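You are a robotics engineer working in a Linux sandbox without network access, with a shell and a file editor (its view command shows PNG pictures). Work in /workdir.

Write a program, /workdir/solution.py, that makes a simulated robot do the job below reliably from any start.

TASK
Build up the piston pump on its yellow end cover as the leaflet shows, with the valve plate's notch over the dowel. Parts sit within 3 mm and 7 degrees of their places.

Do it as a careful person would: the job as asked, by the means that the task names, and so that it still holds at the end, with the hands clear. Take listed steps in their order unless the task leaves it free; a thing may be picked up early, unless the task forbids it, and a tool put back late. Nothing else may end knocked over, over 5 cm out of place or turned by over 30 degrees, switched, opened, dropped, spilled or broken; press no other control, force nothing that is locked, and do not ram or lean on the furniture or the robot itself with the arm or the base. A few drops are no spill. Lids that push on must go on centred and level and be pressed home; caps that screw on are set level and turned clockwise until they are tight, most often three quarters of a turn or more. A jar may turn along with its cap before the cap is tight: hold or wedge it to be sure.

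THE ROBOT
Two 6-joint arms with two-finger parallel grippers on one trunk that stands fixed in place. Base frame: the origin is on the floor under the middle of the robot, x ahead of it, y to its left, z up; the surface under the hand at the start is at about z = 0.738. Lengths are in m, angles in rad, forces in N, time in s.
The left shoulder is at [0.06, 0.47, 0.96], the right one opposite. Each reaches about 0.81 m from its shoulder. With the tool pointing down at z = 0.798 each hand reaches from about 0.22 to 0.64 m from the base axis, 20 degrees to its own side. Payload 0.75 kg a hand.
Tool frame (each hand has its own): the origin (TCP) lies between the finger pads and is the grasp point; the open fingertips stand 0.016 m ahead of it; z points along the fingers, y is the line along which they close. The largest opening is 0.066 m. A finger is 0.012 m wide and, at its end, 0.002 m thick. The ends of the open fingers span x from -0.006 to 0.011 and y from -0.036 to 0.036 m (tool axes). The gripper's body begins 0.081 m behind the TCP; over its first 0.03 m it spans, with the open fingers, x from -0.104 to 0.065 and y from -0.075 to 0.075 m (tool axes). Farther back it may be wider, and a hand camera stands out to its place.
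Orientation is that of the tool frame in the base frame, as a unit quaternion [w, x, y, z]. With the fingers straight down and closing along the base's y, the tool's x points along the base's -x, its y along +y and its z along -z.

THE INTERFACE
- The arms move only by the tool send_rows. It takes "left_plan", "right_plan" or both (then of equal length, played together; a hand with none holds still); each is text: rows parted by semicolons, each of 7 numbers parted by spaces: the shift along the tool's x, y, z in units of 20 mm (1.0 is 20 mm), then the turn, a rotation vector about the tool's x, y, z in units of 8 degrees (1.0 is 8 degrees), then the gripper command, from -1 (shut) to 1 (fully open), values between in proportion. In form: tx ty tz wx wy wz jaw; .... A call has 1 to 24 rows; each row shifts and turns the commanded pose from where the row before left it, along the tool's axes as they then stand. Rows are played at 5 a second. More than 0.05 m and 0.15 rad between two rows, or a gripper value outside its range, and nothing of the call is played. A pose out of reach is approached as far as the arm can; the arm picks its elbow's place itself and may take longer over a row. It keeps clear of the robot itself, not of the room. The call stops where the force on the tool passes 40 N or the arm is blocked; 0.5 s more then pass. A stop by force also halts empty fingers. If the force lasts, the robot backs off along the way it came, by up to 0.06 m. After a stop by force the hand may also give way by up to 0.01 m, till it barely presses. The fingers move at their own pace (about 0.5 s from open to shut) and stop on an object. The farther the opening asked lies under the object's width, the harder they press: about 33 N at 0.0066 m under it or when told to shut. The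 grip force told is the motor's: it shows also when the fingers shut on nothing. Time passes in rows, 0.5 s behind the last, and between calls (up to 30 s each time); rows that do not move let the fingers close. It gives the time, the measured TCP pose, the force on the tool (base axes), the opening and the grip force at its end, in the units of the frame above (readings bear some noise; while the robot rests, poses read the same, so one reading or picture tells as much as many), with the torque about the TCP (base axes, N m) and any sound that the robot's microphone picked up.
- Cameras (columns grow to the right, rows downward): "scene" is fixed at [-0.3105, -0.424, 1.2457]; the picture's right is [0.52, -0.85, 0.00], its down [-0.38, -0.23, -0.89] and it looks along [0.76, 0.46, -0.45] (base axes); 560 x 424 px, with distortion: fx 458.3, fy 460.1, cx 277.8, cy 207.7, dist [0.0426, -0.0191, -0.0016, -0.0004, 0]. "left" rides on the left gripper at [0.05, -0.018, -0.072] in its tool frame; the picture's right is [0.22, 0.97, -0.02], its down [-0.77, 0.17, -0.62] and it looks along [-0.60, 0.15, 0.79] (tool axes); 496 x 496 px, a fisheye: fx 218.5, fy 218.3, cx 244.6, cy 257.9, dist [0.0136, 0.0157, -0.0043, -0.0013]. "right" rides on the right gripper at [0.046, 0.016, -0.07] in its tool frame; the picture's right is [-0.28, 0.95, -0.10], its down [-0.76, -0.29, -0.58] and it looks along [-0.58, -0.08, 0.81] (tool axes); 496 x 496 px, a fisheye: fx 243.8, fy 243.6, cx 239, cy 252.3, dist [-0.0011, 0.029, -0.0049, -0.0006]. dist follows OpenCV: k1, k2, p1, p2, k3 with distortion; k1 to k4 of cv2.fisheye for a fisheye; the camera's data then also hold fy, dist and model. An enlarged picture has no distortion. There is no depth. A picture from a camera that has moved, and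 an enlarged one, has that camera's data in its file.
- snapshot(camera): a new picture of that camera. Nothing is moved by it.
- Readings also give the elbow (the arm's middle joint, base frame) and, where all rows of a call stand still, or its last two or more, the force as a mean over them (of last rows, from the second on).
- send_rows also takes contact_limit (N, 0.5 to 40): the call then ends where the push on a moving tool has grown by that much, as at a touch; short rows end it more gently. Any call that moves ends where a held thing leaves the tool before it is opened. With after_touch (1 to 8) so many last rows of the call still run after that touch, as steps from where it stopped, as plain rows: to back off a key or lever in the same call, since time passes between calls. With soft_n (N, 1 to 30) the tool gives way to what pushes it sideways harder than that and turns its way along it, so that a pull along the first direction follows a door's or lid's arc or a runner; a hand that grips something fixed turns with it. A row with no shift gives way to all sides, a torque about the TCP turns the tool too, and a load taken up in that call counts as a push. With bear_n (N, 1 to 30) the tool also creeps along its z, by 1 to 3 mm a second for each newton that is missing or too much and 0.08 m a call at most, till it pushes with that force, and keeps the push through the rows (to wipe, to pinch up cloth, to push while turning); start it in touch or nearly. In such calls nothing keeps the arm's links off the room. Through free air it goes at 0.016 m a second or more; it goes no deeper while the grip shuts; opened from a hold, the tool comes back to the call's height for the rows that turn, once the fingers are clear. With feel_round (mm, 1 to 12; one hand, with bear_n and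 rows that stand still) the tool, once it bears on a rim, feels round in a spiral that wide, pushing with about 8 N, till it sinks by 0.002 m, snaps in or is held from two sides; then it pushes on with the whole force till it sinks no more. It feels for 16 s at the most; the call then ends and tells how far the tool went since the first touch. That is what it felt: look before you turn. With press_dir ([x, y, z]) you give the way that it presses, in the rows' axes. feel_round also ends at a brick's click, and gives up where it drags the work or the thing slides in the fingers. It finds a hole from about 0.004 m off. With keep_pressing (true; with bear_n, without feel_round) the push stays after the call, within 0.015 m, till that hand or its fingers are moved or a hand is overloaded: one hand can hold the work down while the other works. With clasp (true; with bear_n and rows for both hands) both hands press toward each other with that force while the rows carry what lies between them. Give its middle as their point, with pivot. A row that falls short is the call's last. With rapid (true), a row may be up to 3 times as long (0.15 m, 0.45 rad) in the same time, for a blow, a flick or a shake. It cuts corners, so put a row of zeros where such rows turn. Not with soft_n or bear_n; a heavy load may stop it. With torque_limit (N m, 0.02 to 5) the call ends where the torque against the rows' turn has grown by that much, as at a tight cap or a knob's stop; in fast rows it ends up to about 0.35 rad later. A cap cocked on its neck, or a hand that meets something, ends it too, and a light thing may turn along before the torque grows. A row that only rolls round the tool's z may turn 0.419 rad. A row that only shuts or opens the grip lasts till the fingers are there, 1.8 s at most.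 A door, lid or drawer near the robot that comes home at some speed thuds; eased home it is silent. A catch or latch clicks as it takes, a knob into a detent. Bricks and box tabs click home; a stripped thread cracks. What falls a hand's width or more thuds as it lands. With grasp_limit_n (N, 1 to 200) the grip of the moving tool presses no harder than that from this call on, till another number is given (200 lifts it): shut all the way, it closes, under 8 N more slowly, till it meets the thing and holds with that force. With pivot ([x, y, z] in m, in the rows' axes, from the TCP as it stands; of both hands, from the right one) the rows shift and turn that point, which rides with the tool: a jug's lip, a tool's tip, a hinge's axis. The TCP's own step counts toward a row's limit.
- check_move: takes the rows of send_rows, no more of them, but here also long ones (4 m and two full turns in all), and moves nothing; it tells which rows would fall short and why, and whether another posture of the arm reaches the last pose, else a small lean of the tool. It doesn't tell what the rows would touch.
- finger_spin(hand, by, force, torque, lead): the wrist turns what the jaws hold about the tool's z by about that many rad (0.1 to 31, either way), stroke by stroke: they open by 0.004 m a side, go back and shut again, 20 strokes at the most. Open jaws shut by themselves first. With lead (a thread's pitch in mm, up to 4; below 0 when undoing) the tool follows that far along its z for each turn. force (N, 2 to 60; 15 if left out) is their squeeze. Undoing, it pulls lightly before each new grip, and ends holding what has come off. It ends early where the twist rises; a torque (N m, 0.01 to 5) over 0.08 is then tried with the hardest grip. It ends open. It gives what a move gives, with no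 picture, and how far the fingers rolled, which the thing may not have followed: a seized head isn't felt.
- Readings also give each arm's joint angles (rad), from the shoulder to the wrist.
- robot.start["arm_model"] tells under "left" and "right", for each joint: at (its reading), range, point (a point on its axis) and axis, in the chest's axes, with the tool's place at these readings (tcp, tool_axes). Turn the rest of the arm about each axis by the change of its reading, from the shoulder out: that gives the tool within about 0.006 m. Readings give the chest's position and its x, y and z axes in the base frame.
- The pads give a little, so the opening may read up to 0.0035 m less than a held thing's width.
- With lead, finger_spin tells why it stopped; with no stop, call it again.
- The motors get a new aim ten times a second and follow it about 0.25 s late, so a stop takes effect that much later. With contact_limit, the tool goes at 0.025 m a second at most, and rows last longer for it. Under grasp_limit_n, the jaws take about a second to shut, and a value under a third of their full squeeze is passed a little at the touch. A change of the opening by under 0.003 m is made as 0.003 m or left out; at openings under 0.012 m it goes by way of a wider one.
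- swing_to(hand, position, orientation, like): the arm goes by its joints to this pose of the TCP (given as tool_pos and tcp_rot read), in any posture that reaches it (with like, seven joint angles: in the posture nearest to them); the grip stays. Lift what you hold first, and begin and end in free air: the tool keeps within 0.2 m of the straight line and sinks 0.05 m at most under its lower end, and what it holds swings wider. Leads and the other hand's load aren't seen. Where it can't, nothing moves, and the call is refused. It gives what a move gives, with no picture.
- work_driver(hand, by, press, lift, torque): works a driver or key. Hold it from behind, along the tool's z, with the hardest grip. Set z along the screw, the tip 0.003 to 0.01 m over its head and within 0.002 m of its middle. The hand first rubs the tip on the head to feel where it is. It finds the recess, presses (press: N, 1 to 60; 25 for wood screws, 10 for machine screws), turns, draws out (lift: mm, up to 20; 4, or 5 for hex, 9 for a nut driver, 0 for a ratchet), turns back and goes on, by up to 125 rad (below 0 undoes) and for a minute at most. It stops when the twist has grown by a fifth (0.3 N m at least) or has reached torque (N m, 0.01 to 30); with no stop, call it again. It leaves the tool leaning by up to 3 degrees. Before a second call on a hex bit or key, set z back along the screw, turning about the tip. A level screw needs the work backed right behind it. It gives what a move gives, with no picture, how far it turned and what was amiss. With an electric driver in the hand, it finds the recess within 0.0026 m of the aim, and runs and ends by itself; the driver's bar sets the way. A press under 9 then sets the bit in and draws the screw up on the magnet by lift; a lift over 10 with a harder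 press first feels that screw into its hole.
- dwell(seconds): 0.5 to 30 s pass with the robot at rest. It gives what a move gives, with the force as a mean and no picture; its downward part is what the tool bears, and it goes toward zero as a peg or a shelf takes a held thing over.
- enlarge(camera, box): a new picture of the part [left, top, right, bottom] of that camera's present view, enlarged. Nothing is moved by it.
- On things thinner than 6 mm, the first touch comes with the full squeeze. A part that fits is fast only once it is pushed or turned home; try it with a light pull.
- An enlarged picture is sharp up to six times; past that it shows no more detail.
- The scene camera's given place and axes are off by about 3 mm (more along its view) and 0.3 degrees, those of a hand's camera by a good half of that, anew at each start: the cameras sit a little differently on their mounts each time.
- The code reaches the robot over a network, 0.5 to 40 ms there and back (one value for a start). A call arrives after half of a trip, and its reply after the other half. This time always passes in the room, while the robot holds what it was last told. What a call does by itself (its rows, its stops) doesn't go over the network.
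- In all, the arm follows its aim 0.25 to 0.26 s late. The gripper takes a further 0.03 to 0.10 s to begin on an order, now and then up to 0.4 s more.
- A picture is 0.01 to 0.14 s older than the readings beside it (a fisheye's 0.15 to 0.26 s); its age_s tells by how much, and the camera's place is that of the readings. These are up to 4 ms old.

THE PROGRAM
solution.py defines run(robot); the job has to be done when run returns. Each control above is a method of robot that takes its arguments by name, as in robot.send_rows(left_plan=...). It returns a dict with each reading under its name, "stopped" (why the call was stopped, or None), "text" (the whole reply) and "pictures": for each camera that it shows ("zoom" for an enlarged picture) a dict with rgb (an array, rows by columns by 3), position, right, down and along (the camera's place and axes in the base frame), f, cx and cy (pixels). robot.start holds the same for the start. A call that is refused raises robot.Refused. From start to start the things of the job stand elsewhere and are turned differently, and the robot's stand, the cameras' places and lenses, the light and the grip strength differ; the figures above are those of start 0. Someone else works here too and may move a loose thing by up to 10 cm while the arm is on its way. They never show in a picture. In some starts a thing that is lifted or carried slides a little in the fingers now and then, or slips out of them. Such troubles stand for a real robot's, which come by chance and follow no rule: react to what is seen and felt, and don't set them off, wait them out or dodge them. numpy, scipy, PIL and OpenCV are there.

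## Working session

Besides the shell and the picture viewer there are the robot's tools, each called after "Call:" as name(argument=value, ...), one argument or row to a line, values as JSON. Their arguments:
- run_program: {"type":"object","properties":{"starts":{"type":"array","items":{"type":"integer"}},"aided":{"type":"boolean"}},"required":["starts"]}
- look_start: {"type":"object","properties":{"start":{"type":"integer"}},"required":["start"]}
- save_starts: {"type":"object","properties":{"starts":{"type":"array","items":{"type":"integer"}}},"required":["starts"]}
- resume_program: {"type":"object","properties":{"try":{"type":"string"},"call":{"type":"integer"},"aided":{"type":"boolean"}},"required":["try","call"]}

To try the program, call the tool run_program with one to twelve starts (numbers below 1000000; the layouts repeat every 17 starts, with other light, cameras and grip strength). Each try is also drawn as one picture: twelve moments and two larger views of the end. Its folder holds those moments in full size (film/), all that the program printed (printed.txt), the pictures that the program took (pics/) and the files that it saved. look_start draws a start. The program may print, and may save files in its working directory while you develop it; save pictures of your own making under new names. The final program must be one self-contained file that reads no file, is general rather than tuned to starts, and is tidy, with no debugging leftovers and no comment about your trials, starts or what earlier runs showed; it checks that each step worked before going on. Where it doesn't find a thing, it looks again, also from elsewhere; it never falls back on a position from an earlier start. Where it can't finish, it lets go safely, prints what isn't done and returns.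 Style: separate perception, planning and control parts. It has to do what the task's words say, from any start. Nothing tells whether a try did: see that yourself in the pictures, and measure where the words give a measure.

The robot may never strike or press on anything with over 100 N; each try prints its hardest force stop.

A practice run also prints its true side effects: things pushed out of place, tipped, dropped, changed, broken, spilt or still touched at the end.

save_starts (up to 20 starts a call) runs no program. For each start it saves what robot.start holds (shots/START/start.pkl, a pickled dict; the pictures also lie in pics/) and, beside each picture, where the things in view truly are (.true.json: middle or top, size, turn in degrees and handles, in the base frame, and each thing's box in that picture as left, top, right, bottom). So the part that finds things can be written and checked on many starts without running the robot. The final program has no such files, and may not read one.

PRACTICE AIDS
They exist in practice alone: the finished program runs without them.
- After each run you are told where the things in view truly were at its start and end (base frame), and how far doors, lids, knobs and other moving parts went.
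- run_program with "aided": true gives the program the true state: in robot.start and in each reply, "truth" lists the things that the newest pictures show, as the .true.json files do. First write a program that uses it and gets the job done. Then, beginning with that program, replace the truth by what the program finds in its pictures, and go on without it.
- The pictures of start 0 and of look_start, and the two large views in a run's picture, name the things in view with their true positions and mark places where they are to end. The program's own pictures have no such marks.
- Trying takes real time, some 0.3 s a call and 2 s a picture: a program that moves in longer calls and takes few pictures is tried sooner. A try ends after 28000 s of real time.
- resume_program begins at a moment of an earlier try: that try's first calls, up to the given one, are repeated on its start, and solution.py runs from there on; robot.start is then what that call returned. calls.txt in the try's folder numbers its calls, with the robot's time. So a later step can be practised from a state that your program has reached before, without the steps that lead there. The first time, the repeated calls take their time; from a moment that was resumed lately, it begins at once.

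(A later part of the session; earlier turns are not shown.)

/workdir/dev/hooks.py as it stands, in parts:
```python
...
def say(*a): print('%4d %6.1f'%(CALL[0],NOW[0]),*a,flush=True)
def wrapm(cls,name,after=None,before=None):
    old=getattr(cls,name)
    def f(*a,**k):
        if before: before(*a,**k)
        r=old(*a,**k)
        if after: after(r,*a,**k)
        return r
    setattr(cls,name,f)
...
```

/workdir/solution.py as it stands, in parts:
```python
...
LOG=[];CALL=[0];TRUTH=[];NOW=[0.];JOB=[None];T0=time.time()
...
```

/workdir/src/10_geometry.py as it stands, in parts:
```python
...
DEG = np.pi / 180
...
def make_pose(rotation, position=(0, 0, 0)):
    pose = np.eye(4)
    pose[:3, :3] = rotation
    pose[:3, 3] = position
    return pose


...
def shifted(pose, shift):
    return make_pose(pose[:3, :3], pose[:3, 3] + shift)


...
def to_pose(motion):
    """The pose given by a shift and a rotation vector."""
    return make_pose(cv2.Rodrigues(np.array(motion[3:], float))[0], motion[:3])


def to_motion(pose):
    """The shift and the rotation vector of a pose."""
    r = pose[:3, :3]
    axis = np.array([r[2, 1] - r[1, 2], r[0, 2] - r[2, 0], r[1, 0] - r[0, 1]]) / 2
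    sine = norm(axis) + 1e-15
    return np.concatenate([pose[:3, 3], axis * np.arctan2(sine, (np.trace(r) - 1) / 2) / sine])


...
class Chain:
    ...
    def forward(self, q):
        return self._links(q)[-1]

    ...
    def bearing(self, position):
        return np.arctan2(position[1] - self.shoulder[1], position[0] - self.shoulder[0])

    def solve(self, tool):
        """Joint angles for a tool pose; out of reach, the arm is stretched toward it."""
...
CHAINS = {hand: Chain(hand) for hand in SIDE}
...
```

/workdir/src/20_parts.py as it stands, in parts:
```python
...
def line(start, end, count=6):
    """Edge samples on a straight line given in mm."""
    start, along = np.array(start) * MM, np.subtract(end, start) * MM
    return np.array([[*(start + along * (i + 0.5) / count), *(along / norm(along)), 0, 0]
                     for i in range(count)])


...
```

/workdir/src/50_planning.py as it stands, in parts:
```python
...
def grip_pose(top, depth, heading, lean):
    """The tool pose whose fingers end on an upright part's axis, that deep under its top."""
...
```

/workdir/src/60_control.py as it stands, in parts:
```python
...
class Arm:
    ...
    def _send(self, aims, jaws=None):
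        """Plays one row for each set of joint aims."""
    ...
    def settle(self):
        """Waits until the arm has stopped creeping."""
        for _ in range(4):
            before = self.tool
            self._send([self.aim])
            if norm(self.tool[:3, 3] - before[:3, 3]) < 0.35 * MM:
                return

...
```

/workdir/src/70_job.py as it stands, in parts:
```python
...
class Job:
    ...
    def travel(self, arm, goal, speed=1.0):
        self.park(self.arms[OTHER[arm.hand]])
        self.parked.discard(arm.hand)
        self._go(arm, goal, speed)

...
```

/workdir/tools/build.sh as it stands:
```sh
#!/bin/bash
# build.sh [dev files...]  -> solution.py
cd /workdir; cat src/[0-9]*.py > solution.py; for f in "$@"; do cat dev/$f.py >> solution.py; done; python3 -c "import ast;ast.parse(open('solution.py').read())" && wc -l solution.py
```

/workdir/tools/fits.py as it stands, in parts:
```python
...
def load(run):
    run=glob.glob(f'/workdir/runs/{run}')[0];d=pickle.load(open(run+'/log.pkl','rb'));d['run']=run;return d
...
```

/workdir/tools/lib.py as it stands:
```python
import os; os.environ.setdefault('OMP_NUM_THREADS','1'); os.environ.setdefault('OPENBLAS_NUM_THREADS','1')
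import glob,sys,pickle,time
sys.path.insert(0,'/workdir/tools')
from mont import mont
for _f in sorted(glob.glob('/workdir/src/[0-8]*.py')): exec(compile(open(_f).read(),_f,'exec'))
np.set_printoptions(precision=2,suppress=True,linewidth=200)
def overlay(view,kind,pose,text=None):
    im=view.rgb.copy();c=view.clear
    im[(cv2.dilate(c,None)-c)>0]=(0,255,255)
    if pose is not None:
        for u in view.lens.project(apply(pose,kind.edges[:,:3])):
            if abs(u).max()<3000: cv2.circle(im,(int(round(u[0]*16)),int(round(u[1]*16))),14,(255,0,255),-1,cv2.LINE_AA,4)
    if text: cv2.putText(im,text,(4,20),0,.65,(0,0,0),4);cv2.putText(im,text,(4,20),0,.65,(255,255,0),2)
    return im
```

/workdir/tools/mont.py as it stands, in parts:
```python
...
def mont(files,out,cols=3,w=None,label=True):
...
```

View /workdir/v/a.png

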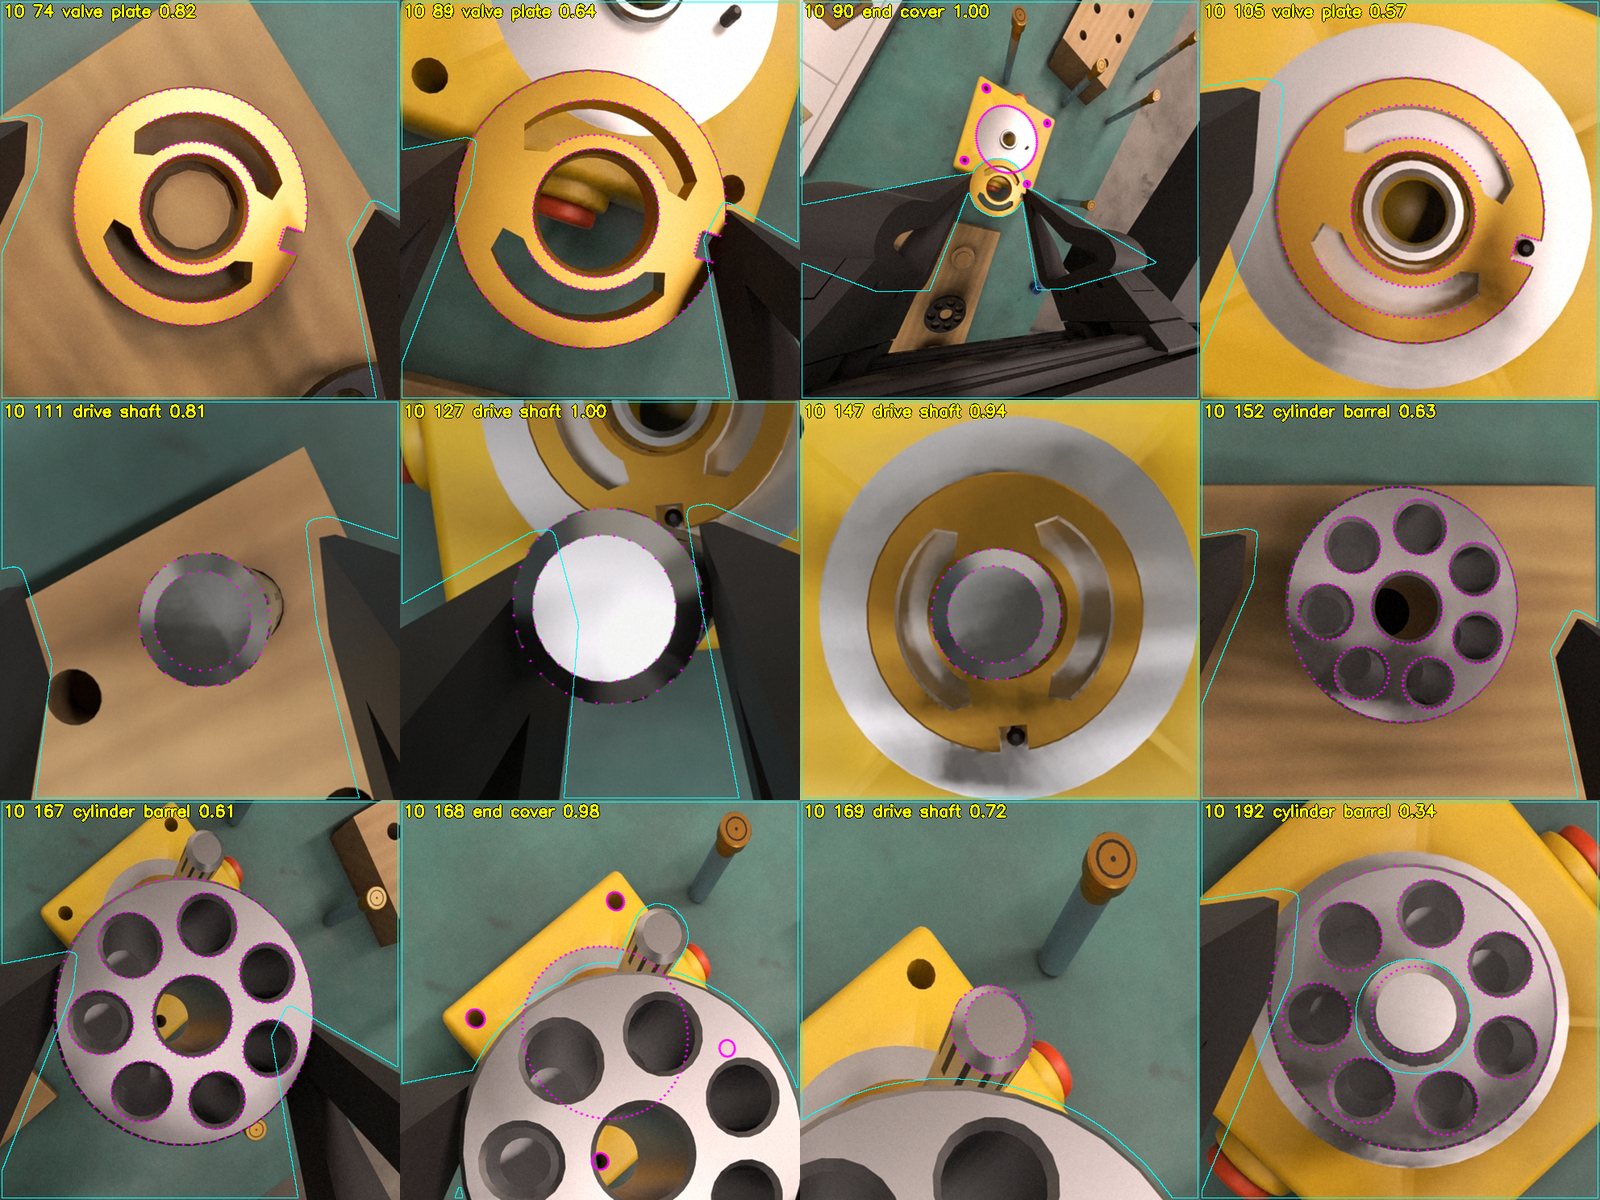

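View /workdir/v/b.png

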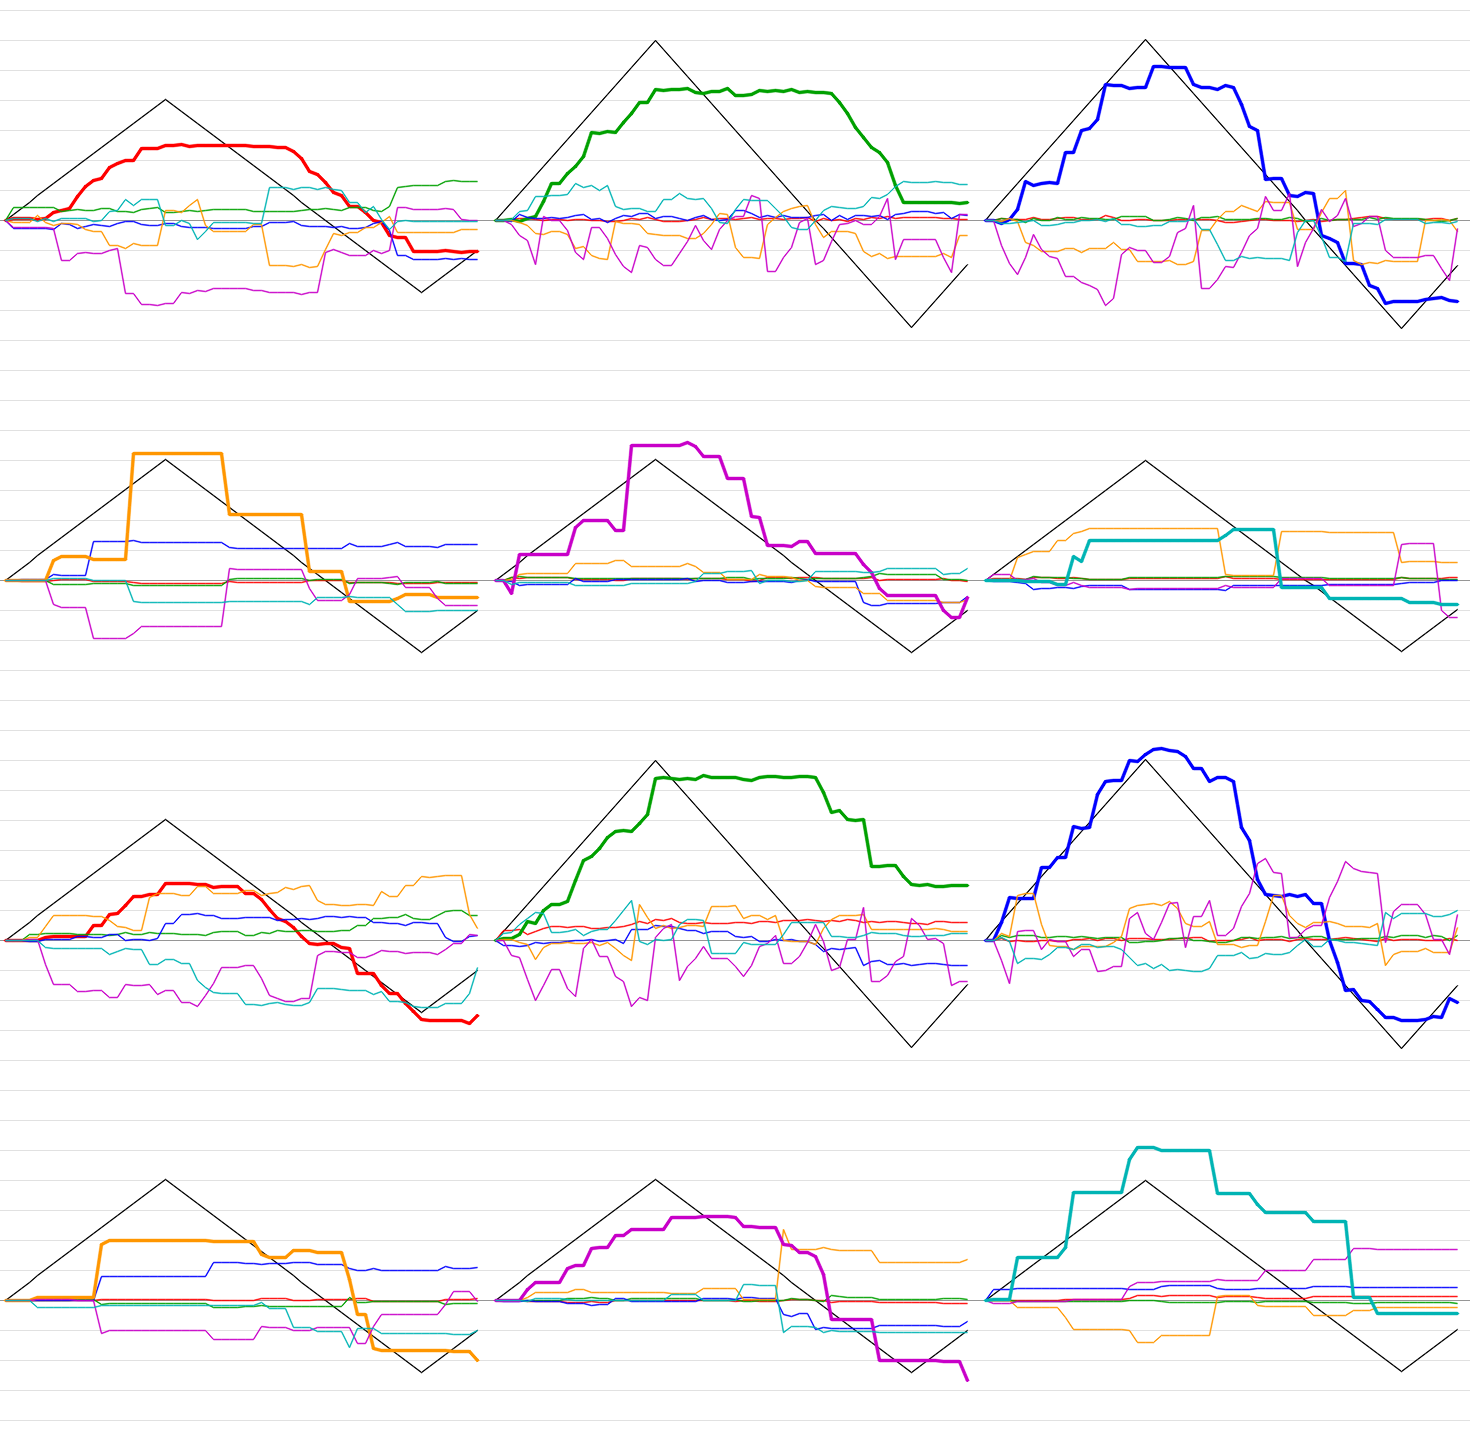

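```bash
cd /workdir && cat > dev/x1.py <<'E'

wrapm(Arm,'_read',lambda r,a,rep:setattr(a,'rep',{k:v for k,v in rep.items() if k.startswith(a.hand) or k=='text'}))
def _run(robot):
    j=Job(robot);a=j.arms['right'];P=np.array([.47,-.05,.93]);mode=robot.start['left_tool_pos'][1]>.25
    j.travel(a,grip_pose(P,.007,a.chain.bearing(P)-.35,28*DEG));a.settle();say(a.joints,a.rep['text'])
    for k in range(3):
        for s in [30]+[1]*45:
            T=a.chain.forward(a.aim)
            if mode: T=make_pose(to_pose(np.r_[0,0,0,np.eye(3)[k]*1e-3*s])[:3,:3]@T[:3,:3],T[:3,3])
            else: T=shifted(T,-np.eye(3)[k]*s*(2e-4 if s==1 else 5e-4))
            a._send([a.chain.solve(T)]);LOG[-1].update(tag=k,rep=a.rep,T=T)
E
tools/build.sh hooks x1
```

```text
1485 solution.py
```

Call:
run_program(
  starts=[10,3],
  aided=true,
)

```text
start 10: the program ran to its end; ended at 113 s after 143 calls; force stops 0; side effects: none; picture: runs/010_start10/film.png
truly, at the start (base frame, m): valve plate middle [0.421, 0.117, 0.762], turned -126.0 degrees; cylinder barrel middle [0.51, 0.175, 0.771], turned -136.0 degrees; barrel spring middle [0.26, 0.115, 0.746], turned 5.0 degrees; ball guide middle [0.485, 0.323, 0.757], turned -91.0 degrees; retainer plate middle [0.394, 0.201, 0.76], turned 88.0 degrees; drive shaft middle [0.483, -0.364, 0.809], turned 89.0 degrees; thrust plate middle [0.368, 0.285, 0.763], turned 46.0 degrees; pump piston middle [0.322, -0.054, 0.767], turned -8.0 degrees; pump piston middle [0.334, -0.238, 0.767], turned -27.0 degrees; pump piston middle [0.333, -0.352, 0.767], turned 163.0 degrees; pump piston middle [0.478, -0.458, 0.767], turned 119.0 degrees; pump piston middle [0.523, -0.142, 0.767], turned -19.0 degrees; pump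 piston middle [0.427, -0.188, 0.767], turned -143.0 degrees; pump piston middle [0.615, -0.281, 0.767], turned -168.0 degrees; parts board middle [0.441, 0.215, 0.75], turned -73.0 degrees; pump end cover middle [0.466, -0.056, 0.759], turned -72.0 degrees
truly, at the end (base frame, m): valve plate middle [0.421, 0.117, 0.762], turned -126.0 degrees; cylinder barrel middle [0.51, 0.175, 0.771], turned -136.0 degrees; barrel spring middle [0.26, 0.115, 0.746], turned 5.0 degrees; ball guide middle [0.485, 0.323, 0.757], turned -91.0 degrees; retainer plate middle [0.394, 0.201, 0.76], turned 88.0 degrees; drive shaft middle [0.483, -0.364, 0.809], turned 89.0 degrees; thrust plate middle [0.368, 0.285, 0.763], turned 46.0 degrees; pump piston middle [0.322, -0.054, 0.767], turned -8.0 degrees; pump piston middle [0.334, -0.238, 0.767], turned -27.0 degrees; pump piston middle [0.333, -0.352, 0.767], turned 163.0 degrees; pump piston middle [0.478, -0.458, 0.767], turned 119.0 degrees; pump piston middle [0.523, -0.142, 0.767], turned -19.0 degrees; pump piston middle [0.427, -0.188, 0.767], turned -143.0 degrees; pump piston middle [0.615, -0.281, 0.767], turned -168.0 degrees; pump end cover middle [0.466, -0.056, 0.759], turned -72.0 degrees; piston block middle [0.45, -0.305, 0.755], turned -82.0 degrees
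   2    6.3     follow [393.54 400.09 981.45] [-0.46 -0.63  1.05]
   4   13.3     follow [462.61 -53.55 937.5 ] [-1.61 -1.06 -3.61]
   5   14.0 [ 0.87  0.53  1.3  -0.25  0.89 -2.6 ] time: 14.0
left_tool_pos: [0.393, 0.3994, 0.9828]
left_tcp_rot: [-0.021, 0.96, 0.103, 0.26]
left_ft_force: [3.6, -2.4, 0.6]
left_mean force: [3.41, -2.36, 0.43]
left_ft_torque: [0.01, -0.04, 0.02]
left_width: 0.0659
left_grip_force: 0.1
left_joint angles: [0.365, -0.291, 0.0, 2.234, -0.386, 0.775, -2.346]
left_elbow: [0.0331, 0.4799, 1.264]
right_tool_pos: [0.4609, -0.0544, 0.9338]
right_tcp_rot: [-0.052, 0.948, 0.215, 0.229]
right_ft_force: [-5.8, -5.6, -0.1]
right_mean force: [-5.07, -5.29, -0.42]
right_ft_torque: [-0.1, 0.06, -0.07]
right_width: 0.0659
right_grip_force: 0.1
right_joint angles: [0.869, 0.529, 0.0, 1.302, -0.246, 0.885, -2.604]
right_elbow: [0.1908, -0.3152, 1.1888]
right joints allow a turn about the tool's z of: [5.585, -0.349]
chest position: [-0.0001, 0.0001, 0.9601]
chest axes: [[1.0, 0.0, 0.0], [0.0, 1.0, 0.0], [0.0, 0.0, 1.0]]
 143  113.4 END real 72 cpu 0

start 3: the program ran to its end; ended at 113 s after 144 calls; force stops 0; side effects: none; picture: runs/010_start3/film.png
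truly, at the start (base frame, m): valve plate middle [0.409, 0.213, 0.767], turned 133.0 degrees; cylinder barrel middle [0.534, 0.191, 0.776], turned 143.0 degrees; barrel spring middle [0.335, 0.102, 0.751], turned -169.0 degrees; ball guide middle [0.558, 0.344, 0.762], turned -39.0 degrees; retainer plate middle [0.422, 0.299, 0.766], turned 62.0 degrees; drive shaft middle [0.445, -0.307, 0.814], turned -83.0 degrees; thrust plate middle [0.437, 0.386, 0.768], turned -44.0 degrees; pump piston middle [0.321, -0.093, 0.773], turned 8.0 degrees; pump piston middle [0.411, -0.215, 0.777], turned -136.0 degrees; pump piston middle [0.332, -0.216, 0.773], turned 153.0 degrees; pump piston middle [0.531, -0.364, 0.773], turned -16.0 degrees; pump piston middle [0.552, -0.014, 0.773], turned -3.0 degrees; pump piston middle [0.573, -0.14, 0.773], turned -121.0 degrees; pump piston middle [0.55, -0.233, 0.773], turned 113.0 degrees; pump end cover middle [0.449, 0.012, 0.764], turned -74.0 degrees; parts board middle [0.47, 0.292, 0.756], turned -99.0 degrees
truly, at the end (base frame, m): valve plate middle [0.409, 0.213, 0.767], turned 133.0 degrees; cylinder barrel middle [0.534, 0.191, 0.776], turned 143.0 degrees; barrel spring middle [0.335, 0.102, 0.751], turned -169.0 degrees; ball guide middle [0.558, 0.344, 0.762], turned -39.0 degrees; retainer plate middle [0.422, 0.299, 0.766], turned 62.0 degrees; drive shaft middle [0.445, -0.307, 0.814], turned -83.0 degrees; thrust plate middle [0.437, 0.386, 0.768], turned -44.0 degrees; pump piston middle [0.321, -0.093, 0.773], turned 8.0 degrees; pump piston middle [0.411, -0.215, 0.777], turned -136.0 degrees; pump piston middle [0.332, -0.216, 0.773], turned 153.0 degrees; pump piston middle [0.531, -0.364, 0.773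], turned -16.0 degrees; pump piston middle [0.552, -0.014, 0.773], turned -3.0 degrees; pump piston middle [0.573, -0.14, 0.773], turned -121.0 degrees; pump piston middle [0.55, -0.233, 0.773], turned 113.0 degrees; pump end cover middle [0.449, 0.012, 0.764], turned -74.0 degrees; piston block middle [0.432, -0.24, 0.76], turned -100.0 degrees
   2    6.1     follow [391.4  405.94 981.22] [-0.24 -0.58  2.29]
   4   13.1     follow [462.61 -53.55 937.5 ] [-0.21 -0.97 -4.01]
   6   14.5 [ 0.87  0.53  1.3  -0.25  0.88 -2.6 ] time: 14.5
left_tool_pos: [0.3911, 0.4054, 0.9835]
left_tcp_rot: [-0.02, 0.96, 0.104, 0.258]
left_ft_force: [4.2, -2.4, 1.0]
left_mean force: [3.67, -2.63, 1.02]
left_ft_torque: [0.04, 0.04, 0.05]
left_width: 0.0661
left_grip_force: 0.0
left_joint angles: [0.342, -0.304, 0.0, 2.241, -0.368, 0.773, -2.375]
left_elbow: [0.0289, 0.4811, 1.2638]
right_tool_pos: [0.4628, -0.0535, 0.9338]
right_tcp_rot: [-0.053, 0.948, 0.212, 0.232]
right_ft_force: [-1.3, -2.3, 0.7]
right_mean force: [-1.62, -1.68, 0.57]
right_ft_torque: [-0.02, 0.0, 0.01]
right_width: 0.0661
right_grip_force: 0.0
right_joint angles: [0.867, 0.534, 0.0, 1.297, -0.246, 0.881, -2.601]
right_elbow: [0.1921, -0.3139, 1.1882]
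right joints allow a turn about the tool's z of: [5.585, -0.349]
chest position: [-0.0, -0.0, 0.9602]
chest axes: [[1.0, 0.0, 0.0], [0.0, 1.0, 0.0], [0.0, 0.0, 1.0]]
 144  112.9 END real 69 cpu 0
```

```bash
cd /workdir && cat > /tmp/a.py <<'E'
import sys; sys.path[:0]=['/workdir/tools']
from fits import *
ims=[]
for run in('010_start10','010_start3'):
  d=load(run);S=[e for e in d['log'] if e['t']=='send']
  for what in(0,1):
    for k in range(3):
        E=[e for e in S if e.get('tag')==k];ch=CHAINS['right']
        f=lambda T,T0:np.r_[(T[:3,3]-T0[:3,3])*-5,to_motion(make_pose(T[:3,:3]@T0[:3,:3].T))[3:]]
        A=np.array([f(e['T'],E[0]['T']) for e in E]);Q=np.array([f(ch.forward(e['joints']),ch.forward(E[0]['joints'])) for e in E]);im=np.full((360,560,3),255,np.uint8)
        if what: A=np.array([e['aim']-E[0]['aim'] for e in E]);Q=np.array([e['joints']-E[0]['joints'] for e in E])
        o=180 if what else 300
        for g in range(-30,55,5): cv2.line(im,(0,o-g*6),(559,o-g*6),(225,225,225) if g else (150,150,150))
        def pl(y,c,w): cv2.polylines(im,[np.c_[np.arange(len(y))*12+5,o-y*6000].astype(np.int32)],False,c,w,cv2.LINE_AA)
        for j,c in enumerate([(255,0,0),(0,160,0),(0,0,255),(255,150,0),(200,0,200),(0,180,180)]): pl(Q[:,j],c,2);pl(A[:,j],c,1)
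        ims.append(im)
mont(ims,'v/b.png',3)
E
python3 /tmp/a.py
```

```text
(no output)
```

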